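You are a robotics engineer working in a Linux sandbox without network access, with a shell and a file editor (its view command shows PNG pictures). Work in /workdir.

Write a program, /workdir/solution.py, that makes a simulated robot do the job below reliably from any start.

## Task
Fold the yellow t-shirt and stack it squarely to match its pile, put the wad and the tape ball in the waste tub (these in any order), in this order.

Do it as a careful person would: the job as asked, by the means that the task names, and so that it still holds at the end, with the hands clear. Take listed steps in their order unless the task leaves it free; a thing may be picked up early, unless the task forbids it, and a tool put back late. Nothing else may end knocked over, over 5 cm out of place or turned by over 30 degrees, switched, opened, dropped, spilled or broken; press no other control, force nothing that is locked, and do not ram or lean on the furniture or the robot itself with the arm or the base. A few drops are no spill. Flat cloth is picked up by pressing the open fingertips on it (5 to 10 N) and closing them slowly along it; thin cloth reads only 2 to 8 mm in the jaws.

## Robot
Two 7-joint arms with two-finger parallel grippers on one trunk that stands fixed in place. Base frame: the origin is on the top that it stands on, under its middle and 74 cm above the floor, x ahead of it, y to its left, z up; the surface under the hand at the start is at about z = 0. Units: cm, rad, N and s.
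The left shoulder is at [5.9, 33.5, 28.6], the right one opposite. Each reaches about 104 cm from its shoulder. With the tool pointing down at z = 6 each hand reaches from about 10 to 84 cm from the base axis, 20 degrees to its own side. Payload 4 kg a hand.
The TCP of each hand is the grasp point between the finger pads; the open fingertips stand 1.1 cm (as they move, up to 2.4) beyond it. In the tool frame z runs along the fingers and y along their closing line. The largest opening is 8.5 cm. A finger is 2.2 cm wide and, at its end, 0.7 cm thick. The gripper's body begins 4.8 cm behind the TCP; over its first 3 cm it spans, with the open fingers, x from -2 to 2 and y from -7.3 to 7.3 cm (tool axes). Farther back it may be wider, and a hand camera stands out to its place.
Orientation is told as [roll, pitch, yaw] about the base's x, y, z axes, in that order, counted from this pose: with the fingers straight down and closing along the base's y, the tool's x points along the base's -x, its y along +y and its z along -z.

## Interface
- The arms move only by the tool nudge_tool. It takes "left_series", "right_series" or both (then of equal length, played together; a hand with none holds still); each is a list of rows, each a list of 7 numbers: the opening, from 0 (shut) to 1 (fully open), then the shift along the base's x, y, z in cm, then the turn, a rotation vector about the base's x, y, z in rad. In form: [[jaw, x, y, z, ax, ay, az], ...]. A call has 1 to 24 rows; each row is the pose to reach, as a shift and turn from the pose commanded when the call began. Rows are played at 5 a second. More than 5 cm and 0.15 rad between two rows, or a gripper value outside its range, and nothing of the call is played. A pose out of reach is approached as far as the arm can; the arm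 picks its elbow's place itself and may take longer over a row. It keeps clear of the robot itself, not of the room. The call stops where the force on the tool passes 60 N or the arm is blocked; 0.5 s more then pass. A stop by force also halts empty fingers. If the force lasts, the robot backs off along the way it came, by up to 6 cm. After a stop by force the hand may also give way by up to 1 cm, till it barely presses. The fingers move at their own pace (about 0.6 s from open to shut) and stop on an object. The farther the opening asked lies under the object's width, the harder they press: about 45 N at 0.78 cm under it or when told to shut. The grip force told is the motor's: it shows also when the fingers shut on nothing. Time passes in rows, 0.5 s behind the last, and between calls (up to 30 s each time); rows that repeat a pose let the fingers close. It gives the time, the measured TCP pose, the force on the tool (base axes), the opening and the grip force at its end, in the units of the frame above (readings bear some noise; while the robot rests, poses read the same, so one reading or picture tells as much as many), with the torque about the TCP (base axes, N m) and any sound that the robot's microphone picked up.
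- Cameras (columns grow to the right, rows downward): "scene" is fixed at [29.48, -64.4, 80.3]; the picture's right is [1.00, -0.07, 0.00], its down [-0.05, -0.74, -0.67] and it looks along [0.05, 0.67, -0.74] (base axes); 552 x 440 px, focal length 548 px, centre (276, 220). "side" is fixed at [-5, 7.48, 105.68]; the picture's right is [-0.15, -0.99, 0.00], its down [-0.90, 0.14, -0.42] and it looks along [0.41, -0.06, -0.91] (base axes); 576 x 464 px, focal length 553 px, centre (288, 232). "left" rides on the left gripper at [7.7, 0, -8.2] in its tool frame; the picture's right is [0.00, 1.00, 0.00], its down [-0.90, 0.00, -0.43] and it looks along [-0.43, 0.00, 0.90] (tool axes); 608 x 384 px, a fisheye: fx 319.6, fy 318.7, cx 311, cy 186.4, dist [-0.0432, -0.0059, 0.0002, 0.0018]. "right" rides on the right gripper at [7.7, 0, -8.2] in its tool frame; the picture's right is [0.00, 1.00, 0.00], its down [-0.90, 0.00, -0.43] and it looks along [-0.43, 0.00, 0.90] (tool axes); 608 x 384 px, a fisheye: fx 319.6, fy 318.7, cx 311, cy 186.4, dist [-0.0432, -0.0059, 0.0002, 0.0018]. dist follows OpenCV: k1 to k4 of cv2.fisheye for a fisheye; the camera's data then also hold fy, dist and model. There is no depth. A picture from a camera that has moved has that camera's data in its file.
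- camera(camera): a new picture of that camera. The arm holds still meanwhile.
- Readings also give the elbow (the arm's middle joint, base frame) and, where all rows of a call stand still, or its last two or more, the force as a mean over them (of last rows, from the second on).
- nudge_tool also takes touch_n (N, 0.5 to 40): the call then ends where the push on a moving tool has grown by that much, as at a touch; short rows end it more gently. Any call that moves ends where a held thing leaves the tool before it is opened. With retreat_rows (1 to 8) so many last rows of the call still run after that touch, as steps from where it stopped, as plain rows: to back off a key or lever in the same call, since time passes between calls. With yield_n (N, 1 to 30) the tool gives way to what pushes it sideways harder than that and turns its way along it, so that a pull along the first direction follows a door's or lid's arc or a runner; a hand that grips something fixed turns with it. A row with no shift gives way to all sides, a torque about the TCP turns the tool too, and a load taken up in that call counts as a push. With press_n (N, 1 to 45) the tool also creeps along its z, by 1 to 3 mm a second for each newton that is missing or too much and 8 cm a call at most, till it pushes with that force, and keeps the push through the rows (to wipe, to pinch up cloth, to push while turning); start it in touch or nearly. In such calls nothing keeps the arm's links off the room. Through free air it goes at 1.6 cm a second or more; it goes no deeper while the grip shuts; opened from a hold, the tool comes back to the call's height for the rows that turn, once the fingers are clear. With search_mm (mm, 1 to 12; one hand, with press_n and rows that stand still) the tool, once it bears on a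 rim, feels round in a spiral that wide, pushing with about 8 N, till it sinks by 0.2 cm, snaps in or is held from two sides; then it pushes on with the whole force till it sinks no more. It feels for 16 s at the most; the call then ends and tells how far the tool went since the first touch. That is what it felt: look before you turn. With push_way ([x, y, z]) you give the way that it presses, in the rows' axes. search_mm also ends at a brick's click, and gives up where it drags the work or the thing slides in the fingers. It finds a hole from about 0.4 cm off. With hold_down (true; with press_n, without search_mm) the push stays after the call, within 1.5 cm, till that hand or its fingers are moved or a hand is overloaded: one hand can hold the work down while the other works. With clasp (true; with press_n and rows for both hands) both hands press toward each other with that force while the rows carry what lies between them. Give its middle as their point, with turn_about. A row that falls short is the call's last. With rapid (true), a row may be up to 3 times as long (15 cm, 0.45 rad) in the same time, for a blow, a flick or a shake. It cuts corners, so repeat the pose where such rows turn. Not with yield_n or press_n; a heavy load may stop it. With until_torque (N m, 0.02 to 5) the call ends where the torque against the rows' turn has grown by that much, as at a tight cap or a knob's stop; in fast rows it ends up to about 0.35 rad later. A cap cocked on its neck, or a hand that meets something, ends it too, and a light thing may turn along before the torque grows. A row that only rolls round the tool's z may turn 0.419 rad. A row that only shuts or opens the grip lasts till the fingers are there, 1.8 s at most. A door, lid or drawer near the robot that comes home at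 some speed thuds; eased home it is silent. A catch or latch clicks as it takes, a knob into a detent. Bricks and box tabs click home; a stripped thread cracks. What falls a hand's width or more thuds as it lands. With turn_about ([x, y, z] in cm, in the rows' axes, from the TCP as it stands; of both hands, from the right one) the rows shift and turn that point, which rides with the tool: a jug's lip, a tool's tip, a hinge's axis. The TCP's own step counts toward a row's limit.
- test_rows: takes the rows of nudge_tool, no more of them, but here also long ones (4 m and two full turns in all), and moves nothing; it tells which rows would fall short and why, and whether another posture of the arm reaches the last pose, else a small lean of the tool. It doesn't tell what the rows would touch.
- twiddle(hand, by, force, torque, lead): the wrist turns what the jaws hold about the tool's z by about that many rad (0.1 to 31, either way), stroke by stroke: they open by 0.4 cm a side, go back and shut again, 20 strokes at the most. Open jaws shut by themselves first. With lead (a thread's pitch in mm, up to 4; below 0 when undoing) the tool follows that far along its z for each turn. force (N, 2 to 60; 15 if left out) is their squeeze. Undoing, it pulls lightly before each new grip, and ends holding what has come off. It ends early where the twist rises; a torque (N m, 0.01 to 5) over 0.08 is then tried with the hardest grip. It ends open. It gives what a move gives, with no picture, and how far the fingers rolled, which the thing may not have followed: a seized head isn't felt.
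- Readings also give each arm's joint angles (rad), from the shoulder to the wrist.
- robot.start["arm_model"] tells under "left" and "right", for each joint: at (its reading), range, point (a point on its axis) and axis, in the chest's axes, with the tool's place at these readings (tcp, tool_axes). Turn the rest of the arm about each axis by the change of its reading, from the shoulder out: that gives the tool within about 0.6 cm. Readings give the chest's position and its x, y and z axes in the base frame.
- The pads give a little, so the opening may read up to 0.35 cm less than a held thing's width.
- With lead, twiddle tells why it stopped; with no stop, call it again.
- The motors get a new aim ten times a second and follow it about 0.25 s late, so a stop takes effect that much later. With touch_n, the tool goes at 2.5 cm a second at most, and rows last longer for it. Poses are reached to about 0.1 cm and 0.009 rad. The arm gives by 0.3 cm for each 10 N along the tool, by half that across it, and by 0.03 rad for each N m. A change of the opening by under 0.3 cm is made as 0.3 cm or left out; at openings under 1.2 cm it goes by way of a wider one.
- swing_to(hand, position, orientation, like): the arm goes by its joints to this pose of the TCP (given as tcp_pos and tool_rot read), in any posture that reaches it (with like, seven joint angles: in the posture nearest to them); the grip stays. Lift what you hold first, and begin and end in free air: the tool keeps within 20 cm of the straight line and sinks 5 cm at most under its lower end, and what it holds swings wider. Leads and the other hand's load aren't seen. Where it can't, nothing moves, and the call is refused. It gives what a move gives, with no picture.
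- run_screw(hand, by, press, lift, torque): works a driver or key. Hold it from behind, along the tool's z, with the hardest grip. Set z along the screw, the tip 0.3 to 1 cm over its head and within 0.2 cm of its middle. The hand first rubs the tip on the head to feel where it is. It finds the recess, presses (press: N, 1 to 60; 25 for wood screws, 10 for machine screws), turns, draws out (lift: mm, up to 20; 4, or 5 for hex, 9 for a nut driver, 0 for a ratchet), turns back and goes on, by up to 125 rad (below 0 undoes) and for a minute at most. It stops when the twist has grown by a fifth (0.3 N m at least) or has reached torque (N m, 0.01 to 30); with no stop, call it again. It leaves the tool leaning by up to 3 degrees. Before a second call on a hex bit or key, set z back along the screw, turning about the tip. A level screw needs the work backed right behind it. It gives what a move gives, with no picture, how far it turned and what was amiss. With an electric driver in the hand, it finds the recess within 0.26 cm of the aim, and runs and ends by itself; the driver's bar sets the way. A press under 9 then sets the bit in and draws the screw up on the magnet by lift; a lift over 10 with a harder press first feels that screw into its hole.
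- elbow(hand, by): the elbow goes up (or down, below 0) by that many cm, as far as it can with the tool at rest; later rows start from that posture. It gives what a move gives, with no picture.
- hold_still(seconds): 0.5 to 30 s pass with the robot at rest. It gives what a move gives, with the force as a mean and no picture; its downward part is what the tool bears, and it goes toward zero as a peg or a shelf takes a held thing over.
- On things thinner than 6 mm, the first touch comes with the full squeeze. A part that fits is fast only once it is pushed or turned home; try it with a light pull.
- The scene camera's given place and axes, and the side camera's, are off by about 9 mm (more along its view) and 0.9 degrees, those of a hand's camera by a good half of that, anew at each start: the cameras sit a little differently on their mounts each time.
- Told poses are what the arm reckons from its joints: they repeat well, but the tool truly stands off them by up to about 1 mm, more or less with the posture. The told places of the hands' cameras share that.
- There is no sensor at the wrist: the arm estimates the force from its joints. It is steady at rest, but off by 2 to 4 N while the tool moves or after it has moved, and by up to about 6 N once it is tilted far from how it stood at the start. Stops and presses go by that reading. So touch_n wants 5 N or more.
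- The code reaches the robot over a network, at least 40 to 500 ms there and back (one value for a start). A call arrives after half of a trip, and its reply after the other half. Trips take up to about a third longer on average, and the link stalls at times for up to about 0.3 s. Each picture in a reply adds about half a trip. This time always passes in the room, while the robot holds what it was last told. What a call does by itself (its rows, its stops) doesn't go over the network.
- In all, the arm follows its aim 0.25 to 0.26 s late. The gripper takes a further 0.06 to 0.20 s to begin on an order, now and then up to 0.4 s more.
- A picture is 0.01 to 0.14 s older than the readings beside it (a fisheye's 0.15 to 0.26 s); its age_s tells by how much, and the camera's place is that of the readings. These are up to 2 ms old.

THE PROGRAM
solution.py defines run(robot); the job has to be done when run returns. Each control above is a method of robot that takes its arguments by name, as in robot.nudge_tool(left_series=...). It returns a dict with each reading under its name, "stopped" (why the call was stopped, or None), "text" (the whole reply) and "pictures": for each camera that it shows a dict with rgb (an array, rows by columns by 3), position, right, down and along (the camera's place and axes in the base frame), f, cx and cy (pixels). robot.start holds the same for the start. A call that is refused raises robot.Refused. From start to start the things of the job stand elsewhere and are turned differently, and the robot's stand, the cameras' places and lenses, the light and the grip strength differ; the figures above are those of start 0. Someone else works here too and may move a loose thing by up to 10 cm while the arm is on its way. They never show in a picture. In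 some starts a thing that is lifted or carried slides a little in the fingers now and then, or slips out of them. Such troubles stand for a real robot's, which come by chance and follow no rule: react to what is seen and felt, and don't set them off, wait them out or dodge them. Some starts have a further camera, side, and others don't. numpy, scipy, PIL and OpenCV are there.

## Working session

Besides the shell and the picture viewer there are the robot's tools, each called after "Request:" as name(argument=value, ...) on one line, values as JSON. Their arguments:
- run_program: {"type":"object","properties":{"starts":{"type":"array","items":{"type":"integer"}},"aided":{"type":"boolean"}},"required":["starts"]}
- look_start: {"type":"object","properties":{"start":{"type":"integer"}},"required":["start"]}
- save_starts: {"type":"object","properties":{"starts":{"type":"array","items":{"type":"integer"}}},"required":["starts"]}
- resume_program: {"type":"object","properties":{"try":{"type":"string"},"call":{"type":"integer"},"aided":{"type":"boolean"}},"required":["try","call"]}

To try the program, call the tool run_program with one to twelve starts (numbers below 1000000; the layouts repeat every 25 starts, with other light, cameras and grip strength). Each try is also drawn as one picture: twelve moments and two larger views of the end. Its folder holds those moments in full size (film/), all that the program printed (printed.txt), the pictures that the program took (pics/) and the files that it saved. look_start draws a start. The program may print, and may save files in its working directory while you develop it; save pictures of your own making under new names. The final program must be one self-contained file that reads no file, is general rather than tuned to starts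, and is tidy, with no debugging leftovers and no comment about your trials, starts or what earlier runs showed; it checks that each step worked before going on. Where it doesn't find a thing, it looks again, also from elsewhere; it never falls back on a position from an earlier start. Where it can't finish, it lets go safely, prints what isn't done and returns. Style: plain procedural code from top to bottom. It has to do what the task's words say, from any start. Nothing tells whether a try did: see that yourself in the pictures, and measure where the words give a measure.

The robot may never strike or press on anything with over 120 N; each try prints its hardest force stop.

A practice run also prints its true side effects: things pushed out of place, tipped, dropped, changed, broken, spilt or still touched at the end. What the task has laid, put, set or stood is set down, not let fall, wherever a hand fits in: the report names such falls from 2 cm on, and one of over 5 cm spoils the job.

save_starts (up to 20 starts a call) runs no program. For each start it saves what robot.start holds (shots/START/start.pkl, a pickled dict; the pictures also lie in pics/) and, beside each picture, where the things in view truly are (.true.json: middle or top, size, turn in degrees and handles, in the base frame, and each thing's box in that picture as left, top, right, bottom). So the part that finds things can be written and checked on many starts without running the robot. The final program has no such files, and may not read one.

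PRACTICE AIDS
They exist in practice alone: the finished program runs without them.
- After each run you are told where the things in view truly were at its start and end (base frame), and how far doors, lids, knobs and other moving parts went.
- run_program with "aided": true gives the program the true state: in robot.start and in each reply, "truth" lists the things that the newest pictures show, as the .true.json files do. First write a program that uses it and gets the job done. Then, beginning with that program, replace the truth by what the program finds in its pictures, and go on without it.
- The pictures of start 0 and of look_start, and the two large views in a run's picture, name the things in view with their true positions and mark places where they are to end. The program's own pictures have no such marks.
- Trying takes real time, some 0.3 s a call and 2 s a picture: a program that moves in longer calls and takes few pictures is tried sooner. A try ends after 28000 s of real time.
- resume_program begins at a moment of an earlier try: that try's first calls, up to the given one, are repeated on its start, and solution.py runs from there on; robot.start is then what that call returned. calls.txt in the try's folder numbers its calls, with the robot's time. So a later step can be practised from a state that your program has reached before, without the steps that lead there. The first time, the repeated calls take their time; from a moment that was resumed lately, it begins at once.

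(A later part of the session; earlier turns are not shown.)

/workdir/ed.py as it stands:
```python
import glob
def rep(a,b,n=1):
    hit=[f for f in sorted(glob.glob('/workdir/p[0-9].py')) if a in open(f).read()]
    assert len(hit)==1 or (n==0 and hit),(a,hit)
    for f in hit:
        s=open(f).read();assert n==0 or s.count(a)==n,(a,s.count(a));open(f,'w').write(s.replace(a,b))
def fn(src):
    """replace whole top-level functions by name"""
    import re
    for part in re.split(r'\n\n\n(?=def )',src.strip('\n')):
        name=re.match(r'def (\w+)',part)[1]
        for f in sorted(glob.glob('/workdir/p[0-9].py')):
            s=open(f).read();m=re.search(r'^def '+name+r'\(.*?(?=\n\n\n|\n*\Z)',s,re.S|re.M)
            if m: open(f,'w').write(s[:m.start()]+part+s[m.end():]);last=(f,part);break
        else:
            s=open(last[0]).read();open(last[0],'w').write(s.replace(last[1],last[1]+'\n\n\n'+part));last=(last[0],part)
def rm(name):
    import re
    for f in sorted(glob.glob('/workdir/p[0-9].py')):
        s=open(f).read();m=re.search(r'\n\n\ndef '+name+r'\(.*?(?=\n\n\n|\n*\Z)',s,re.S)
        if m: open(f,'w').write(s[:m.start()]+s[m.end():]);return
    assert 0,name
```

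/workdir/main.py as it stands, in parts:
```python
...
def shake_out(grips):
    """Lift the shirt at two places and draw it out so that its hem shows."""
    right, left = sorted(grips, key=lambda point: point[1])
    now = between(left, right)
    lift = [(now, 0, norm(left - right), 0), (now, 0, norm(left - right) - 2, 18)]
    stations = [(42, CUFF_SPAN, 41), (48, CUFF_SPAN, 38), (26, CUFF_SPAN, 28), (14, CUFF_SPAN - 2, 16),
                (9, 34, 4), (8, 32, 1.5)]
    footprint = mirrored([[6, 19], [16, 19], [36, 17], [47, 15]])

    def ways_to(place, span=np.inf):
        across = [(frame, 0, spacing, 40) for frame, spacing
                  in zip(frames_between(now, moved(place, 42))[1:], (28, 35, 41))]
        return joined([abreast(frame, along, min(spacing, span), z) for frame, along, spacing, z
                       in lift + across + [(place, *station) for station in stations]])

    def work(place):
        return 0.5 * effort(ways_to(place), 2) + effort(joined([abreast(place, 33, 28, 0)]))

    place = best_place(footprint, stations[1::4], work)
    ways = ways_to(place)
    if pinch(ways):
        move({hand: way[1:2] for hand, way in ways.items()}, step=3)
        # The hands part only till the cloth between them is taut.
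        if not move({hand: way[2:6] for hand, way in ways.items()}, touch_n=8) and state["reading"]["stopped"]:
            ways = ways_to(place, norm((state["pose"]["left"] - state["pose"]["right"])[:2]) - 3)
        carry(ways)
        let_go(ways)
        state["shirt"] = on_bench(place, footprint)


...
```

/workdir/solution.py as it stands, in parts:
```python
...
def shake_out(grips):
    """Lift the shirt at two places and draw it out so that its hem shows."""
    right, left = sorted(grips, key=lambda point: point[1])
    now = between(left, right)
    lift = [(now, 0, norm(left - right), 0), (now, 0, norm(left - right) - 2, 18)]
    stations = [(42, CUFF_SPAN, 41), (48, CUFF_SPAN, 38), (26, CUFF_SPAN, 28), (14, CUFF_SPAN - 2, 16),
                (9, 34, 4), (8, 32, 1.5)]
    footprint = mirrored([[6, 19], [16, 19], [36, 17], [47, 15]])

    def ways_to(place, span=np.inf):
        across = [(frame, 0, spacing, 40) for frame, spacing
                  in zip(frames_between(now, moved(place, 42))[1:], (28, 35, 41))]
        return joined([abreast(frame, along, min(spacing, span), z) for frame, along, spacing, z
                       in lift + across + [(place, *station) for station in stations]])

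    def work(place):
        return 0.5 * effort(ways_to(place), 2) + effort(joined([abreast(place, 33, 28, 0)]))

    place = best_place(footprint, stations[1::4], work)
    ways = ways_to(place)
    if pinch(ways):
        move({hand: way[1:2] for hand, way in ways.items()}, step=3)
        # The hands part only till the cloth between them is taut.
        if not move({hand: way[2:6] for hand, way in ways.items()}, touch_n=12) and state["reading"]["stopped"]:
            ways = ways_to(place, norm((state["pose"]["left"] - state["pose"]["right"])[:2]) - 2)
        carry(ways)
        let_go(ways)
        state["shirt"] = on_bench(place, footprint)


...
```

```bash
cd /workdir && python - <<'EOF'
from ed import *
rep("touch_n=12) and state","touch_n=8) and state")
rep('''state["pose"]["right"])[:2]) - 2)''','''state["pose"]["right"])[:2]) - 3)''')
EOF
python -c "import dv" && cp main.py solution.py && awk 'length>117' solution.py; mkdir -p bak/r055 && cp p?.py solution.py bak/r055/; diff bak/r052/solution.py solution.py | grep -c '^[<>]'; sed -n '/^def fold_hem_up/,/^# ---.*stacking/p;/^def grips_round/,/^# ---.*the job/p' solution.py
```

```text
104
def fold_hem_up(frame):
    """Fold the strip over to the pile's length; tells whether that gave a neat packet."""
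    size = state["size"]
    for attempt in range(3):
        hem, length, (left, right) = measure_strip(frame)
        inset = 1.2 + 0.3 * attempt
        spacing, travelled = max(norm(left - right) - 2.4, 12.8), 2 * (length - size[0] - inset) - 2.7
        arc = [(0.13, 7), (0.31, 13), (0.52, 17), (0.72, 13.5), (0.9, 8), (1, 3.5)]
        stations = [(between(left, right), 0, 0)] + [(hem, share * travelled, z) for share, z in arc]
        ways = joined([abreast(end, -inset - back, spacing, z, 0.15) for end, back, z in stations], 2 * np.pi)
        if pinch(ways):
            break
        see_shirt()
    else:
        return False
    if not fold_over(ways, 0.8):
        return False
    state["shirt"] = box(moved(hem, size[0] / 2 - length), size)
    outline = see_shirt(0.8)[1]
    length, width = rectangle(outline, frame[2])[1]
    bulge = width - area(outline) / (length - 1)
    return abs([length, width - bulge / 2] - size).max() < TOLERANCE and bulge < TOLERANCE


def unfold():
    """Take back the folds that were made, the last one first, as far as that works."""
    folds, state["folds"] = state["folds"], []
    for ways, height in reversed(folds):
        ends = {hand: [np.r_[way[-1, :2], height, way[-1, 3:]]] for hand, way in ways.items()}
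        if not (pinch(ends) and take_back(ways)):
            break


# ---------------------------------------------------------------------------- stacking
def grips_round(place):
    """Poses of the left hand round a small thing; in the first, the open fingers have most room."""
    choices = []
    for turn in np.linspace(-1.6, 1.6, 9):
        yaw = easy_yaw("left", place, heading(-state["walls"][1, :2]) + turn)
        # The lean keeps the hand's camera off the things beyond.
        q = pose(place, 0.7, yaw, -0.3 * unit(yaw), 2 * LITTER_RADIUS + 3)
        room = sample(state["room"], on_bench(np.r_[place, yaw], mirrored([[0, 4], [1, 6.5], [3.5, 2]])))
        choices.append(((np.maximum(3 - room, 0) ** 2).sum() + 2 * ease({"left": q})[1] + turn ** 2, q))
    return [q for _, q in sorted(choices, key=lambda choice: choice[0])]


def pick_up(name, attempt):
    """Grip the thing with the left hand and lift it; tells whether it is held."""
    place = see_litter(name)
    for _ in range(3):
        grip = grips_round(place)[attempt // 2]
        back = unit(grip[3])
        travel({"left": pose(place + 5 * back, 14, grip[3], grip[4:6], 8.5),
                "right": out_of_the_way("right", place)})
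        place = fit_litter(name, [take_view("left")], state["bench"] & (norm(GRID - place) < 14))
        if place is None:
            return False
        state[name] = place
        if norm(place - grip[:2]) < 2:
            break
    down = (move({"left": [pose(place + 1.5 * back, 6.5, jaw=grip[6])]})
            and move({"left": [pose(place - 0.3 * back, grip[2])]}, touch_n=8))
    if down:
        move({"left": [pose(jaw=0)] * 3})
    move({"left": [pose(z=14)]}, step=3)
    return down and holding(["left"], 1.5)


def put_in_tub(name):
    """Set the thing down on the tub's floor, in its own half; tells whether it lies there."""
    for attempt in range(8):
        if pick_up(name, attempt):
            tub = see_tub(jaw=0)[0]
            place = on_bench(tub, np.array([0.4, 2.4]) * (1 if name == "wad" else -1))
            # The fingers open along the tub; across it, their links would jam between its walls.
            travel({"left": pose(place, 14, easy_yaw("left", place, tub[2] + QUARTER), 0, 0)})
            if holding(["left"], 1.5) and move({"left": [pose(z=7.5)]}):
                move({"left": [pose(z=1.2)]}, touch_n=8)
                move({"left": [pose(jaw=2 * LITTER_RADIUS + 0.9)] * 3 + [pose(z=14)]}, step=2)
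            if lies_in_tub(name):
                return True
    return False


# ---------------------------------------------------------------------------- the job
```

Request:
run_program(starts=[600,601,603,604,605,606,609,611,614,615,617,621])

```text
start 600: the program ran to its end; ended at 592 s after 150 calls; force stops 0; side effects: none; picture: runs/055_start600/film.png
truly, at the start (base frame, cm): yellow t-shirt middle [31.3, -27.7, 3.2], its own corners (two of the hem, then the upper outer ends) [[23.4, -28.6, 0.1], [30.6, -27.4, 0.1], [36.9, -37.2, 0.1], [25.3, -20.4, 0.1]], the middle of its top edge [39.8, -29.4, 0.5], 20% lying open; wad middle [47.7, 5.3, 1.8], turned 180.0 degrees; waste tub top [33.0, 42.7, 0.4], turned -90.0 degrees; tape ball middle [47.2, 31.3, 1.7], turned 174.0 degrees; returned parcel middle [67.6, -18.0, 3.8], turned -89.0 degrees; folded yellow t-shirt middle [25.5, 18.2, 3.1], turned -92.0 degrees; folded yellow t-shirt middle [25.3, 18.3, 1.0], turned -95.0 degrees; returned parcel middle [67.6, 10.0, 3.0], turned -91.0 degrees; waste tub middle [33.0, 42.7, 3.0], turned -90.0 degrees; returned parcel middle [67.6, 37.0, 5.0], turned -88.0 degrees
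truly, at the end (base frame, cm): yellow t-shirt middle [24.4, 19.1, 5.5], its own corners (two of the hem, then the upper outer ends) [[34.3, 22.8, 4.6], [32.8, 13.4, 4.8], [25.5, 14.5, 5.2], [29.5, 23.5, 5.9]], the middle of its top edge [36.3, 18.6, 4.3], 28% lying open; wad middle [33.5, 45.8, 2.2], turned 85.0 degrees; waste tub top [33.0, 42.7, 0.4], turned -90.0 degrees; tape ball middle [32.6, 40.4, 2.1], turned 63.0 degrees; waste tub middle [33.0, 42.7, 3.0], turned -90.0 degrees; folded yellow t-shirt middle [25.2, 18.4, 3.1], turned -90.0 degrees; returned parcel middle [67.6, -45.0, 2.8], turned -88.0 degrees; returned parcel middle [67.6, -18.0, 3.8], turned -89.0 degrees; folded yellow t-shirt middle [25.3, 18.4, 1.0], turned -94.0 degrees; returned parcel middle [67.6, 37.0, 5.0], turned -88.0 degrees; green shorts middle [25.0, -64.2, 4.0], its own corners (two of the hem, then the upper outer ends) [[30.7, -82.6, 3.3], [32.3, -80.8, 4.2], [40.3, -69.4, 3.3], [40.3, -70.5, 4.3]], the middle of its top edge [41.1, -51.5, 4.9], 33% lying open; folded green shorts middle [27.4, -66.9, 2.4], turned -89.0 degrees; folded green shorts middle [25.4, -67.2, 0.8], turned -91.0 degrees

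start 601: the program ran to its end; ended at 576 s after 147 calls; force stops 0; side effects: none; picture: runs/055_start601/film.png
truly, at the start (base frame, cm): yellow t-shirt middle [34.8, 1.6, 3.2], its own corners (two of the hem, then the upper outer ends) [[26.8, 1.8, 0.1], [34.1, 2.0, 0.1], [38.8, -8.7, 0.1], [30.0, 9.7, 0.1]], the middle of its top edge [42.9, -1.4, 0.5], 20% lying open; wad middle [57.2, 33.8, 1.8], turned -113.0 degrees; waste tub top [38.0, 72.7, 0.4], turned -90.0 degrees; tape ball middle [62.6, 46.0, 1.7], turned 3.0 degrees; folded yellow t-shirt middle [19.6, 51.5, 3.1], turned -81.0 degrees; folded yellow t-shirt middle [19.6, 52.4, 1.0], turned -83.0 degrees; waste tub middle [38.0, 72.7, 3.0], turned -90.0 degrees; returned parcel middle [72.6, 12.0, 3.8], turned -89.0 degrees; green shorts middle [30.1, -34.2, 4.0], its own corners (two of the hem, then the upper outer ends) [[35.7, -52.6, 3.3], [37.3, -50.8, 4.2], [45.3, -39.5, 3.3], [45.3, -40.5, 4.3]], the middle of its top edge [46.1, -21.5, 4.9], 33% lying open
truly, at the end (base frame, cm): yellow t-shirt middle [18.9, 51.3, 5.6], its own corners (two of the hem, then the upper outer ends) [[27.8, 55.2, 4.9], [28.4, 47.1, 5.4], [19.9, 46.8, 5.2], [18.2, 54.1, 6.0]], the middle of its top edge [29.9, 53.6, 4.3], 26% lying open; wad middle [37.9, 75.7, 2.2], turned 161.0 degrees; waste tub top [38.1, 72.7, 0.4], turned -90.0 degrees; tape ball middle [38.3, 70.3, 2.1], turned -112.0 degrees; green shorts middle [30.1, -34.2, 4.0], its own corners (two of the hem, then the upper outer ends) [[35.7, -52.6, 3.3], [37.3, -50.8, 4.2], [45.3, -39.5, 3.3], [45.3, -40.5, 4.3]], the middle of its top edge [46.1, -21.5, 4.9], 33% lying open; folded green shorts middle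 [32.4, -36.9, 2.4], turned -89.0 degrees; folded green shorts middle [30.5, -37.2, 0.8], turned -91.0 degrees; waste tub middle [38.1, 72.7, 3.0], turned -90.0 degrees; returned parcel middle [72.6, -42.0, 5.5], turned -91.0 degrees; folded yellow t-shirt middle [19.6, 51.5, 3.1], turned -81.0 degrees; folded yellow t-shirt middle [19.6, 52.4, 1.0], turned -83.0 degrees; returned parcel middle [72.6, -15.0, 2.8], turned -88.0 degrees; returned parcel middle [72.6, 67.0, 5.0], turned -88.0 degrees

start 603: the program ran to its end; ended at 614 s after 145 calls; force stops 0; side effects: none; picture: runs/055_start603/film.png
truly, at the start (base frame, cm): yellow t-shirt middle [43.6, -28.7, 3.2], its own corners (two of the hem, then the upper outer ends) [[35.9, -30.6, 0.1], [42.9, -28.5, 0.1], [50.2, -37.6, 0.1], [36.8, -22.2, 0.1]], the middle of its top edge [52.3, -29.5, 0.5], 20% lying open; wad middle [47.8, 14.3, 1.8], turned 6.0 degrees; waste tub top [38.0, 42.7, 0.4], turned -90.0 degrees; tape ball middle [53.4, 29.9, 1.7], turned 92.0 degrees; folded yellow t-shirt middle [27.2, 19.1, 3.1], turned -60.0 degrees; folded yellow t-shirt middle [26.8, 18.9, 1.0], turned -62.0 degrees; waste tub middle [38.0, 42.7, 3.0], turned -90.0 degrees; returned parcel middle [72.6, -18.0, 3.8], turned -89.0 degrees; returned parcel middle [72.6, 10.0, 3.0], turned -91.0 degrees; returned parcel middle [72.6, 37.0, 5.0], turned -88.0 degrees
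truly, at the end (base frame, cm): yellow t-shirt middle [26.9, 19.1, 5.6], its own corners (two of the hem, then the upper outer ends) [[33.6, 26.3, 4.7], [36.9, 17.5, 4.9], [29.9, 16.1, 5.8], [26.4, 26.1, 5.4]], the middle of its top edge [36.5, 25.7, 4.0], 27% lying open; wad middle [38.7, 45.6, 2.2], turned -95.0 degrees; waste tub top [38.0, 42.7, 0.4], turned -90.0 degrees; tape ball middle [38.2, 40.5, 2.1], turned 11.0 degrees; waste tub middle [38.0, 42.7, 3.0], turned -90.0 degrees; folded yellow t-shirt middle [27.2, 19.1, 3.1], turned -60.0 degrees; folded yellow t-shirt middle [26.8, 18.9, 1.0], turned -62.0 degrees; returned parcel middle [72.6, -45.0, 2.8], turned -88.0 degrees; returned parcel middle [72.6, -18.0, 3.8], turned -89.0 degrees; green shorts middle [30.0, -64.2, 4.0], its own corners (two of the hem, then the upper outer ends) [[35.7, -82.6, 3.3], [37.3, -80.8, 4.2], [45.3, -69.5, 3.3], [45.3, -70.5, 4.3]], the middle of its top edge [46.1, -51.5, 4.9], 33% lying open; returned parcel middle [72.6, 37.0, 5.0], turned -88.0 degrees; folded green shorts middle [32.4, -66.9, 2.4], turned -89.0 degrees; folded green shorts middle [30.4, -67.2, 0.8], turned -91.0 degrees

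start 604: the program ran to its end; ended at 596 s after 149 calls; force stops 0; side effects: none; picture: runs/055_start604/film.png
truly, at the start (base frame, cm): yellow t-shirt middle [42.6, -10.1, 3.2], its own corners (two of the hem, then the upper outer ends) [[34.7, -10.6, 0.1], [41.9, -9.7, 0.1], [47.6, -20.0, 0.1], [37.1, -2.4, 0.1]], the middle of its top edge [51.0, -12.3, 0.5], 21% lying open; wad middle [61.4, 28.4, 1.8], turned 40.0 degrees; waste tub top [38.0, 62.7, 0.4], turned -90.0 degrees; tape ball middle [56.5, 42.0, 1.7], turned 7.0 degrees; waste tub middle [38.0, 62.7, 3.0], turned -90.0 degrees; folded yellow t-shirt middle [28.2, 36.9, 3.1], turned -64.0 degrees; folded yellow t-shirt middle [27.9, 36.9, 1.0], turned -67.0 degrees; returned parcel middle [72.6, 57.0, 5.0], turned -88.0 degrees; returned parcel middle [72.6, 30.0, 3.0], turned -91.0 degrees
truly, at the end (base frame, cm): yellow t-shirt middle [27.7, 36.4, 5.5], its own corners (two of the hem, then the upper outer ends) [[34.2, 43.6, 4.8], [35.8, 34.7, 5.6], [30.2, 36.9, 5.1], [27.9, 40.6, 6.0]], the middle of its top edge [38.0, 42.5, 4.2], 29% lying open; wad middle [38.2, 64.6, 2.2], turned -84.0 degrees; waste tub top [38.0, 62.7, 0.4], turned -90.0 degrees; tape ball middle [37.8, 60.4, 2.1], turned -60.0 degrees; green shorts middle [30.0, -44.2, 4.0], its own corners (two of the hem, then the upper outer ends) [[35.7, -62.6, 3.3], [37.3, -60.8, 4.2], [45.3, -49.5, 3.3], [45.3, -50.5, 4.3]], the middle of its top edge [46.1, -31.5, 4.9], 33% lying open; folded green shorts middle [32.4, -46.9, 2.4], turned -89.0 degrees; waste tub middle [38.0, 62.7, 3.0], turned -90.0 degrees; folded green shorts middle [30.4, -47.2, 0.8], turned -91.0 degrees; folded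 yellow t-shirt middle [28.2, 36.9, 3.1], turned -64.0 degrees; folded yellow t-shirt middle [27.9, 36.9, 1.0], turned -67.0 degrees; returned parcel middle [72.6, -25.0, 2.8], turned -88.0 degrees; returned parcel middle [72.6, -52.0, 5.5], turned -91.0 degrees; returned parcel middle [72.6, 57.0, 5.0], turned -88.0 degrees

start 605: the program ran to its end; ended at 594 s after 148 calls; force stops 0; side effects: none; picture: runs/055_start605/film.png
truly, at the start (base frame, cm): yellow t-shirt middle [32.8, -30.0, 3.2], its own corners (two of the hem, then the upper outer ends) [[24.9, -30.5, 0.1], [32.1, -29.6, 0.1], [37.9, -39.8, 0.1], [27.2, -22.4, 0.1]], the middle of its top edge [41.2, -32.1, 0.5], 21% lying open; wad middle [43.0, 11.4, 1.8], turned 132.0 degrees; waste tub top [38.0, 42.7, 0.4], turned -90.0 degrees; tape ball middle [55.6, 10.8, 1.7], turned -67.0 degrees; waste tub middle [38.0, 42.7, 3.0], turned -90.0 degrees; returned parcel middle [72.6, 37.0, 5.0], turned -88.0 degrees; folded yellow t-shirt middle [23.9, 14.2, 3.1], turned -72.0 degrees; returned parcel middle [72.6, 10.0, 3.0], turned -91.0 degrees; folded yellow t-shirt middle [23.7, 14.8, 1.0], turned -74.0 degrees; returned parcel middle [72.6, -18.0, 3.8], turned -89.0 degrees
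truly, at the end (base frame, cm): yellow t-shirt middle [23.5, 14.2, 5.6], its own corners (two of the hem, then the upper outer ends) [[29.2, 21.7, 4.8], [33.4, 8.1, 4.9], [28.0, 9.8, 5.3], [29.0, 20.2, 5.4]], the middle of its top edge [35.0, 17.0, 4.2], 29% lying open; wad middle [38.5, 45.9, 2.2], turned 46.0 degrees; waste tub top [38.0, 42.7, 0.4], turned -90.0 degrees; tape ball middle [37.6, 40.3, 2.1], turned -157.0 degrees; waste tub middle [38.0, 42.7, 3.0], turned -90.0 degrees; returned parcel middle [72.6, -45.0, 2.8], turned -88.0 degrees; folded yellow t-shirt middle [23.9, 14.2, 3.1], turned -72.0 degrees; returned parcel middle [72.6, -18.0, 3.8], turned -89.0 degrees; folded yellow t-shirt middle [23.7, 14.8, 1.0], turned -74.0 degrees; green shorts middle [30.0, -64.2, 4.0], its own corners (two of the hem, then the upper outer ends) [[35.7, -82.6, 3.3], [37.3, -80.8, 4.2], [45.3, -69.5, 3.3], [45.3, -70.5, 4.3]], the middle of its top edge [46.1, -51.5, 4.9], 33% lying open; returned parcel middle [72.6, 37.0, 5.0], turned -88.0 degrees; folded green shorts middle [32.4, -66.9, 2.4], turned -89.0 degrees; folded green shorts middle [30.4, -67.2, 0.8], turned -91.0 degrees

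start 606: the program ran to its end; ended at 586 s after 147 calls; force stops 0; side effects: none; picture: runs/055_start606/film.png
truly, at the start (base frame, cm): yellow t-shirt middle [40.8, 0.6, 3.2], its own corners (two of the hem, then the upper outer ends) [[33.0, -0.5, 0.1], [40.1, 0.9, 0.1], [46.7, -8.7, 0.1], [34.6, 7.8, 0.1]], the middle of its top edge [49.4, -0.8, 0.5], 21% lying open; wad middle [53.5, 67.0, 1.8], turned -127.0 degrees; waste tub top [38.0, 72.7, 0.4], turned -90.0 degrees; tape ball middle [47.8, 34.6, 1.7], turned 78.0 degrees; waste tub middle [38.0, 72.7, 3.0], turned -90.0 degrees; folded yellow t-shirt middle [27.6, 42.7, 3.1], turned -95.0 degrees; folded yellow t-shirt middle [27.5, 42.6, 1.0], turned -98.0 degrees; returned parcel middle [72.6, 67.0, 5.0], turned -88.0 degrees; returned parcel middle [72.6, 40.0, 3.0], turned -91.0 degrees
truly, at the end (base frame, cm): yellow t-shirt middle [27.1, 42.6, 5.6], its own corners (two of the hem, then the upper outer ends) [[36.8, 44.3, 4.8], [34.9, 38.2, 5.2], [27.7, 38.9, 5.9], [27.7, 45.0, 6.9]], the middle of its top edge [38.6, 41.0, 4.3], 26% lying open; wad middle [38.6, 75.8, 2.2], turned -147.0 degrees; waste tub top [38.0, 72.7, 0.4], turned -90.0 degrees; tape ball middle [38.2, 70.7, 2.1], turned -14.0 degrees; green shorts middle [30.1, -34.2, 4.0], its own corners (two of the hem, then the upper outer ends) [[35.7, -52.6, 3.3], [37.3, -50.8, 4.2], [45.3, -39.5, 3.3], [45.3, -40.5, 4.3]], the middle of its top edge [46.1, -21.5, 4.9], 33% lying open; folded green shorts middle [32.4, -36.9, 2.4], turned -89.0 degrees; folded green shorts middle [30.5, -37.2, 0.8], turned -91.0 degrees; waste tub middle [38.0, 72.7, 3.0], turned -90.0 degrees; returned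 parcel middle [72.6, -42.0, 5.5], turned -91.0 degrees; folded yellow t-shirt middle [27.6, 42.7, 3.1], turned -95.0 degrees; folded yellow t-shirt middle [27.5, 42.6, 1.0], turned -98.0 degrees; returned parcel middle [72.6, -15.0, 2.8], turned -88.0 degrees; returned parcel middle [72.6, 67.0, 5.0], turned -88.0 degrees

start 609: the program ran to its end; ended at 688 s after 161 calls; force stops 0; side effects: none; picture: runs/055_start609/film.png
truly, at the start (base frame, cm): yellow t-shirt middle [34.2, -27.6, 3.2], its own corners (two of the hem, then the upper outer ends) [[26.3, -28.5, 0.1], [33.5, -27.3, 0.1], [39.7, -37.2, 0.1], [28.3, -20.2, 0.1]], the middle of its top edge [42.7, -29.4, 0.5], 20% lying open; wad middle [45.9, 29.9, 1.8], turned 127.0 degrees; waste tub top [38.0, 42.7, 0.4], turned -90.0 degrees; tape ball middle [44.7, 20.7, 1.7], turned -145.0 degrees; waste tub middle [38.0, 42.7, 3.0], turned -90.0 degrees; returned parcel middle [72.6, 37.0, 5.0], turned -88.0 degrees; returned parcel middle [72.6, -18.0, 3.8], turned -89.0 degrees; returned parcel middle [72.6, 10.0, 3.0], turned -91.0 degrees; folded yellow t-shirt middle [22.0, 13.5, 3.1], turned -106.0 degrees; folded yellow t-shirt middle [21.8, 13.9, 1.0], turned -109.0 degrees
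truly, at the end (base frame, cm): yellow t-shirt middle [21.5, 14.0, 5.5], its own corners (two of the hem, then the upper outer ends) [[33.0, 16.3, 5.0], [28.6, 5.8, 5.2], [20.8, 11.2, 4.9], [26.3, 18.7, 5.9]], the middle of its top edge [32.6, 10.9, 4.3], 28% lying open; wad middle [38.4, 45.5, 2.2], turned 84.0 degrees; waste tub top [38.0, 42.7, 0.4], turned -90.0 degrees; tape ball middle [37.3, 41.0, 2.1], turned 105.0 degrees; waste tub middle [38.0, 42.7, 3.0], turned -90.0 degrees; returned parcel middle [72.6, -45.0, 2.8], turned -88.0 degrees; returned parcel middle [72.6, -18.0, 3.8], turned -89.0 degrees; folded yellow t-shirt middle [22.0, 13.5, 3.1], turned -106.0 degrees; green shorts middle [30.0, -64.2, 4.0], its own corners (two of the hem, then the upper outer ends) [[35.7, -82.6, 3.3], [37.3, -80.8, 4.2], [45.3, -69.5, 3.3], [45.3, -70.5, 4.3]], the middle of its top edge [46.1, -51.5, 4.9], 33% lying open; folded yellow t-shirt middle [21.8, 13.9, 1.0], turned -109.0 degrees; returned parcel middle [72.6, 37.0, 5.0], turned -88.0 degrees; folded green shorts middle [32.4, -66.9, 2.4], turned -89.0 degrees; folded green shorts middle [30.4, -67.2, 0.8], turned -91.0 degrees

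start 611: the program ran to its end; ended at 647 s after 148 calls; force stops 0; side effects: none; picture: runs/055_start611/film.png
truly, at the start (base frame, cm): yellow t-shirt middle [39.0, -19.1, 3.2], its own corners (two of the hem, then the upper outer ends) [[31.2, -20.5, 0.1], [38.3, -18.8, 0.1], [45.1, -28.2, 0.1], [32.5, -12.1, 0.1]], the middle of its top edge [47.6, -20.2, 0.5], 21% lying open; wad middle [56.7, 39.1, 1.8], turned 158.0 degrees; waste tub top [38.0, 52.7, 0.4], turned -90.0 degrees; tape ball middle [47.0, 23.1, 1.7], turned 85.0 degrees; folded yellow t-shirt middle [25.5, 25.7, 3.1], turned -85.0 degrees; folded yellow t-shirt middle [25.6, 26.3, 1.0], turned -88.0 degrees; waste tub middle [38.0, 52.7, 3.0], turned -90.0 degrees; returned parcel middle [72.6, -8.0, 3.8], turned -89.0 degrees
truly, at the end (base frame, cm): yellow t-shirt middle [24.4, 25.4, 5.5], its own corners (two of the hem, then the upper outer ends) [[33.3, 30.2, 4.7], [32.2, 21.0, 5.5], [26.7, 21.4, 5.5], [25.2, 27.9, 5.1]], the middle of its top edge [36.3, 27.7, 4.4], 29% lying open; wad middle [38.2, 56.0, 2.2], turned 132.0 degrees; waste tub top [38.0, 52.7, 0.4], turned -90.0 degrees; tape ball middle [37.9, 50.5, 2.1], turned -4.0 degrees; waste tub middle [38.0, 52.7, 3.0], turned -90.0 degrees; green shorts middle [30.0, -54.2, 4.0], its own corners (two of the hem, then the upper outer ends) [[35.7, -72.6, 3.3], [37.3, -70.8, 4.2], [45.3, -59.5, 3.3], [45.3, -60.5, 4.3]], the middle of its top edge [46.1, -41.5, 4.9], 33% lying open; folded green shorts middle [32.4, -56.9, 2.4], turned -89.0 degrees; folded green shorts middle [30.4, -57.2, 0.8], turned -91.0 degrees; folded yellow t-shirt middle [25.5, 25.7, 3.1], turned -85.0 degrees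; returned parcel middle [72.6, -35.0, 2.8], turned -88.0 degrees; folded yellow t-shirt middle [25.6, 26.3, 1.0], turned -88.0 degrees; returned parcel middle [72.6, -8.0, 3.8], turned -89.0 degrees; returned parcel middle [72.6, 47.0, 5.0], turned -88.0 degrees; returned parcel middle [72.6, -62.0, 5.5], turned -91.0 degrees

start 614: the program ran to its end; ended at 604 s after 144 calls; force stops 0; side effects: none; picture: runs/055_start614/film.png
truly, at the start (base frame, cm): yellow t-shirt middle [41.5, -28.4, 3.2], its own corners (two of the hem, then the upper outer ends) [[33.6, -27.9, 0.1], [40.9, -28.0, 0.1], [45.2, -38.8, 0.1], [36.9, -20.1, 0.1]], the middle of its top edge [49.6, -31.7, 0.5], 21% lying open; wad middle [47.9, 13.0, 1.8], turned -18.0 degrees; waste tub top [38.0, 42.7, 0.4], turned -90.0 degrees; tape ball middle [57.7, 19.1, 1.7], turned 73.0 degrees; folded yellow t-shirt middle [21.8, 14.9, 3.1], turned -86.0 degrees; returned parcel middle [72.6, -18.0, 3.8], turned -89.0 degrees; waste tub middle [38.0, 42.7, 3.0], turned -90.0 degrees; folded yellow t-shirt middle [21.9, 15.4, 1.0], turned -88.0 degrees; returned parcel middle [72.6, 10.0, 3.0], turned -91.0 degrees
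truly, at the end (base frame, cm): yellow t-shirt middle [21.0, 15.5, 5.4], its own corners (two of the hem, then the upper outer ends) [[28.7, 20.9, 5.2], [30.0, 10.2, 4.6], [21.8, 13.1, 5.5], [24.0, 21.3, 6.1]], the middle of its top edge [33.2, 17.1, 4.2], 30% lying open; wad middle [38.3, 45.7, 2.2], turned -86.0 degrees; waste tub top [38.0, 42.7, 0.4], turned -90.0 degrees; tape ball middle [37.9, 41.0, 2.1], turned -19.0 degrees; waste tub middle [38.0, 42.7, 3.0], turned -90.0 degrees; returned parcel middle [72.6, -45.0, 2.8], turned -88.0 degrees; returned parcel middle [72.6, -18.0, 3.8], turned -89.0 degrees; folded yellow t-shirt middle [21.8, 14.9, 3.1], turned -86.0 degrees; green shorts middle [30.0, -64.2, 4.0], its own corners (two of the hem, then the upper outer ends) [[35.7, -82.6, 3.3], [37.3, -80.8, 4.2], [45.3, -69.5, 3.3], [45.3, -70.5, 4.3]], the middle of its top edge [46.1, -51.5, 4.9], 33% lying open; folded yellow t-shirt middle [21.9, 15.4, 1.0], turned -88.0 degrees; returned parcel middle [72.6, 37.0, 5.0], turned -88.0 degrees; folded green shorts middle [32.4, -66.9, 2.4], turned -89.0 degrees; folded green shorts middle [30.4, -67.2, 0.8], turned -91.0 degrees

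start 615: the program ran to its end; ended at 621 s after 147 calls; force stops 0; side effects: none; picture: runs/055_start615/film.png
truly, at the start (base frame, cm): yellow t-shirt middle [34.5, -28.7, 3.2], its own corners (two of the hem, then the upper outer ends) [[26.6, -28.3, 0.1], [33.9, -28.3, 0.1], [38.4, -39.1, 0.1], [29.8, -20.5, 0.1]], the middle of its top edge [42.6, -31.9, 0.5], 20% lying open; wad middle [51.0, 19.1, 1.8], turned 14.0 degrees; waste tub top [38.0, 42.7, 0.4], turned -90.0 degrees; tape ball middle [53.9, 7.8, 1.7], turned 165.0 degrees; folded yellow t-shirt middle [22.5, 11.5, 3.1], turned -73.0 degrees; folded yellow t-shirt middle [22.3, 12.2, 1.0], turned -75.0 degrees; returned parcel middle [72.6, 10.0, 3.0], turned -91.0 degrees; waste tub middle [38.0, 42.7, 3.0], turned -90.0 degrees; returned parcel middle [72.6, 37.0, 5.0], turned -88.0 degrees; returned parcel middle [72.6, -18.0, 3.8], turned -89.0 degrees
truly, at the end (base frame, cm): yellow t-shirt middle [21.8, 11.1, 5.6], its own corners (two of the hem, then the upper outer ends) [[28.4, 19.3, 4.8], [29.2, 10.0, 5.0], [23.0, 10.2, 6.4], [23.0, 17.6, 5.9]], the middle of its top edge [33.6, 13.5, 4.3], 29% lying open; wad middle [38.6, 45.2, 2.2], turned -35.0 degrees; waste tub top [38.0, 42.7, 0.4], turned -90.0 degrees; tape ball middle [38.0, 40.5, 2.1], turned 53.0 degrees; waste tub middle [38.0, 42.7, 3.0], turned -90.0 degrees; returned parcel middle [72.6, -45.0, 2.8], turned -88.0 degrees; returned parcel middle [72.6, -18.0, 3.8], turned -89.0 degrees; green shorts middle [30.0, -64.2, 4.0], its own corners (two of the hem, then the upper outer ends) [[35.7, -82.6, 3.3], [37.3, -80.8, 4.2], [45.3, -69.5, 3.3], [45.3, -70.5, 4.3]], the middle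 of its top edge [46.1, -51.5, 4.9], 33% lying open; folded yellow t-shirt middle [22.4, 11.5, 3.1], turned -72.0 degrees; returned parcel middle [72.6, 37.0, 5.0], turned -88.0 degrees; folded green shorts middle [32.4, -66.9, 2.4], turned -89.0 degrees; folded green shorts middle [30.4, -67.2, 0.8], turned -91.0 degrees; folded yellow t-shirt middle [22.3, 12.2, 1.0], turned -75.0 degrees

start 617: the program ran to its end; ended at 589 s after 150 calls; force stops 0; side effects: none; picture: runs/055_start617/film.png
truly, at the start (base frame, cm): yellow t-shirt middle [38.9, 2.3, 3.2], its own corners (two of the hem, then the upper outer ends) [[31.1, 1.4, 0.1], [38.3, 2.6, 0.1], [44.5, -7.2, 0.1], [33.0, 9.7, 0.1]], the middle of its top edge [47.4, 0.6, 0.5], 21% lying open; wad middle [53.1, 42.5, 1.8], turned -54.0 degrees; waste tub top [38.0, 72.7, 0.4], turned -90.0 degrees; tape ball middle [49.3, 54.5, 1.7], turned -84.0 degrees; waste tub middle [38.0, 72.7, 3.0], turned -90.0 degrees; returned parcel middle [72.6, 67.0, 5.0], turned -88.0 degrees; folded yellow t-shirt middle [21.3, 52.1, 3.1], turned -84.0 degrees; folded yellow t-shirt middle [21.3, 52.8, 1.0], turned -87.0 degrees; green shorts middle [30.1, -34.2, 4.0], its own corners (two of the hem, then the upper outer ends) [[35.7, -52.6, 3.3], [37.3, -50.8, 4.2], [45.3, -39.5, 3.3], [45.3, -40.5, 4.3]], the middle of its top edge [46.1, -21.5, 4.9], 33% lying open; returned parcel middle [72.6, 40.0, 3.0], turned -91.0 degrees; returned parcel middle [72.6, 12.0, 3.8], turned -89.0 degrees
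truly, at the end (base frame, cm): yellow t-shirt middle [20.8, 52.2, 5.6], its own corners (two of the hem, then the upper outer ends) [[30.0, 55.5, 5.0], [27.2, 46.6, 6.6], [25.5, 46.7, 6.0], [21.7, 57.0, 5.9]], the middle of its top edge [32.1, 54.1, 4.3], 27% lying open; wad middle [38.2, 75.8, 2.2], turned -143.0 degrees; waste tub top [38.1, 72.7, 0.4], turned -90.0 degrees; tape ball middle [37.5, 70.6, 2.1], turned -172.0 degrees; green shorts middle [30.1, -34.2, 4.0], its own corners (two of the hem, then the upper outer ends) [[35.7, -52.6, 3.3], [37.3, -50.8, 4.2], [45.3, -39.5, 3.3], [45.3, -40.5, 4.3]], the middle of its top edge [46.1, -21.5, 4.9], 33% lying open; folded green shorts middle [32.4, -36.9, 2.4], turned -89.0 degrees; folded green shorts middle [30.5, -37.2, 0.8], turned -91.0 degrees; waste tub middle [38.1, 72.7, 3.0], turned -90.0 degrees; folded yellow t-shirt middle [21.3, 52.1, 3.1], turned -84.0 degrees; returned parcel middle [72.6, -42.0, 5.5], turned -91.0 degrees; folded yellow t-shirt middle [21.3, 52.8, 1.0], turned -87.0 degrees; returned parcel middle [72.6, -15.0, 2.8], turned -88.0 degrees; returned parcel middle [72.6, 67.0, 5.0], turned -88.0 degrees

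start 621: the program ran to its end; ended at 600 s after 144 calls; force stops 0; side effects: none; picture: runs/055_start621/film.png
truly, at the start (base frame, cm): yellow t-shirt middle [45.1, -29.0, 3.2], its own corners (two of the hem, then the upper outer ends) [[37.2, -29.7, 0.1], [44.4, -28.6, 0.1], [50.3, -38.7, 0.1], [39.3, -21.5, 0.1]], the middle of its top edge [53.5, -30.9, 0.5], 20% lying open; wad middle [46.1, 10.0, 1.8], turned 180.0 degrees; waste tub top [38.0, 42.7, 0.4], turned -90.0 degrees; tape ball middle [56.4, 10.9, 1.7], turned 174.0 degrees; folded yellow t-shirt middle [26.8, 18.5, 3.1], turned -111.0 degrees; folded yellow t-shirt middle [26.6, 19.3, 1.0], turned -114.0 degrees; waste tub middle [38.0, 42.7, 3.0], turned -90.0 degrees; returned parcel middle [72.6, -18.0, 3.8], turned -89.0 degrees; returned parcel middle [72.6, 10.0, 3.0], turned -91.0 degrees; returned parcel middle [72.6, 37.0, 5.0], turned -88.0 degrees
truly, at the end (base frame, cm): yellow t-shirt middle [26.2, 18.5, 5.5], its own corners (two of the hem, then the upper outer ends) [[35.5, 19.6, 5.3], [32.9, 10.2, 4.6], [26.5, 15.2, 5.7], [27.7, 20.6, 5.8]], the middle of its top edge [37.0, 13.8, 4.3], 28% lying open; wad middle [38.6, 45.3, 2.2], turned 113.0 degrees; waste tub top [38.0, 42.7, 0.4], turned -90.0 degrees; tape ball middle [37.5, 40.8, 2.1], turned 84.0 degrees; waste tub middle [38.0, 42.7, 3.0], turned -90.0 degrees; folded yellow t-shirt middle [26.8, 18.5, 3.1], turned -111.0 degrees; folded yellow t-shirt middle [26.6, 19.3, 1.0], turned -114.0 degrees; returned parcel middle [72.6, -45.0, 2.8], turned -88.0 degrees; returned parcel middle [72.6, -18.0, 3.8], turned -89.0 degrees; green shorts middle [30.1, -64.2, 4.0], its own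 corners (two of the hem, then the upper outer ends) [[35.8, -82.6, 3.3], [37.3, -80.8, 4.2], [45.4, -69.4, 3.3], [45.3, -70.5, 4.3]], the middle of its top edge [46.1, -51.5, 4.9], 33% lying open; returned parcel middle [72.6, 37.0, 5.0], turned -88.0 degrees; folded green shorts middle [32.4, -66.9, 2.4], turned -89.0 degrees; folded green shorts middle [30.5, -67.2, 0.8], turned -91.0 degrees
```

```bash
cd /workdir && ls && cmp solution.py bak/r055/solution.py && echo same && cat t47.py && python t47.py 055
```

```text
__pycache__
bak
cal.py
cm.py
cm2.py
crumples.pk
dv.py
e1.py
e2.py
e3.py
e4.py
e5.py
e6.py
e7.py
e8.py
e9.py
ed.py
em.py
em2.py
exp_fold.py
exp_stack.py
fake.py
fk.sh
ikfit.py
layouts.pk
lg.sh
lib.py
main.py
mk.py
mont.py
ov.py
ov2.py
p1.py
p2.py
p3.py
p4.py
pics
pm.py
runs
rv.py
shots
sm.sh
solution.py
start0
t1.py
t10.py
t11.py
t12.py
t13.py
t14.py
t15.py
t16.py
t17.py
t18.py
t19.py
t2.py
t20.py
t21.py
t22.py
t23.py
t24.py
t25.py
t26.py
t27.py
t28.py
t29.py
t3.py
t30.py
t31.py
t32.py
t33.py
t34.py
t35.py
t36.py
t37.py
t38.py
t39.py
t4.py
t40.py
t41.py
t42.py
t43.py
t44.py
t45.py
t46.py
t47.py
t48.py
t49.py
t5.py
t50.py
t51.py
t52.py
t53.py
t54.py
t55.py
t56.py
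t57.py
t58.py
t59.py
t6.py
t60.py
t61.py
t7.py
t8.py
t9.py
tr.py
v
ver
wrapdev.py
x1.py
x2.py
x3.py
x4.py
x5.py
x6.py
x7.py
x8.py
x9.py
same
"""t47.py NNN: the last look at the pile of each unaided run, against the pile's true place"""
from t36 import *
from fake import truth
ims=[];lab=[]
for r in sys.argv[1:]:
  for d in sorted(glob.glob(f'runs/{r}*')):
    run=d[5:];n=int(run[9:])%25;T=truth(n)['folded yellow t-shirt'];tp=np.r_[T['centre'][:2],wrap(np.radians(T['yaw']+90))]
    best=None
    for f in files(run)[::-1][:16]:
        c=json.load(open(f[:-3]+'json'));p,a=np.array(c['position']),np.array(c['along'])
        if p[2]>39 and norm(p[:2]-tp[:2])<17: best=f;break
    if best is None: print(run,'none');continue
    col,v=pic(best,5);im=crop(col,tp,10,(30,30))
    o=min(outlines(shrink(grow(is_yellow(col),.4),.4),100),key=lambda o:norm(centre(o)-tp[:2]));P=in_frame(tp,o)
    print(run,best.split('/')[-1],'beyond edges',(-P.min(0)-[11.45,9.45]).round(1),(P.max(0)-[11.45,9.45]).round(1),'cam',in_frame(tp,v['place'][:2]).round(),open(d+'/printed.txt').read().strip())
    for k,c in ((0,(0,0,255)),(2.5,(255,0,0))):
        a=np.array([9.45+k,11.45+k]);cv2.rectangle(im,tuple(np.int32((15-a)*10).tolist()),tuple(np.int32((15+a)*10).tolist()),c,1)
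    ims.append(im);lab.append(run)
save(ims,4,lab)
055_start600 143_left.png beyond edges [-0.7 -0.5] [0.4 0.2] cam [-0.  0.] 
055_start601 143_left.png beyond edges [0.1 0.6] [ 0.1 -1.5] cam [-0.  0.] 
055_start603 141_left.png beyond edges [-0.2  0.4] [ 0.9 -0. ] cam [-11.   3.] 
055_start604 145_left.png beyond edges [0.6 0.5] [-0.1 -0.1] cam [ 3. 10.] 
055_start605 141_right.png beyond edges [-0.5  1.2] [0.9 0.3] cam [-0.  0.] 
055_start606 143_left.png beyond edges [-0.  -0.7] [ 0.1 -0.4] cam [ -3. -10.] 
055_start609 144_left.png beyond edges [-0.  -0.7] [-0.4  0.5] cam [-2. 11.] 
055_start611 145_left.png beyond edges [0.1 1.5] [ 0.5 -1.4] cam [-2.  3.] 
055_start614 139_left.png beyond edges [-0.2 -0.6] [0.9 1.4] cam [-0.  0.] 
055_start615 141_right.png beyond edges [0.5 0.5] [ 0.3 -0.5] cam [-0.  0.] 
055_start617 146_left.png beyond edges [-0.6  0.4] [ 0.9 -0.7] cam [-0.  0.] 
055_start621 139_left.png beyond edges [-0.1  0.2] [0.9 0.4] cam [ -2. -11.] 
```

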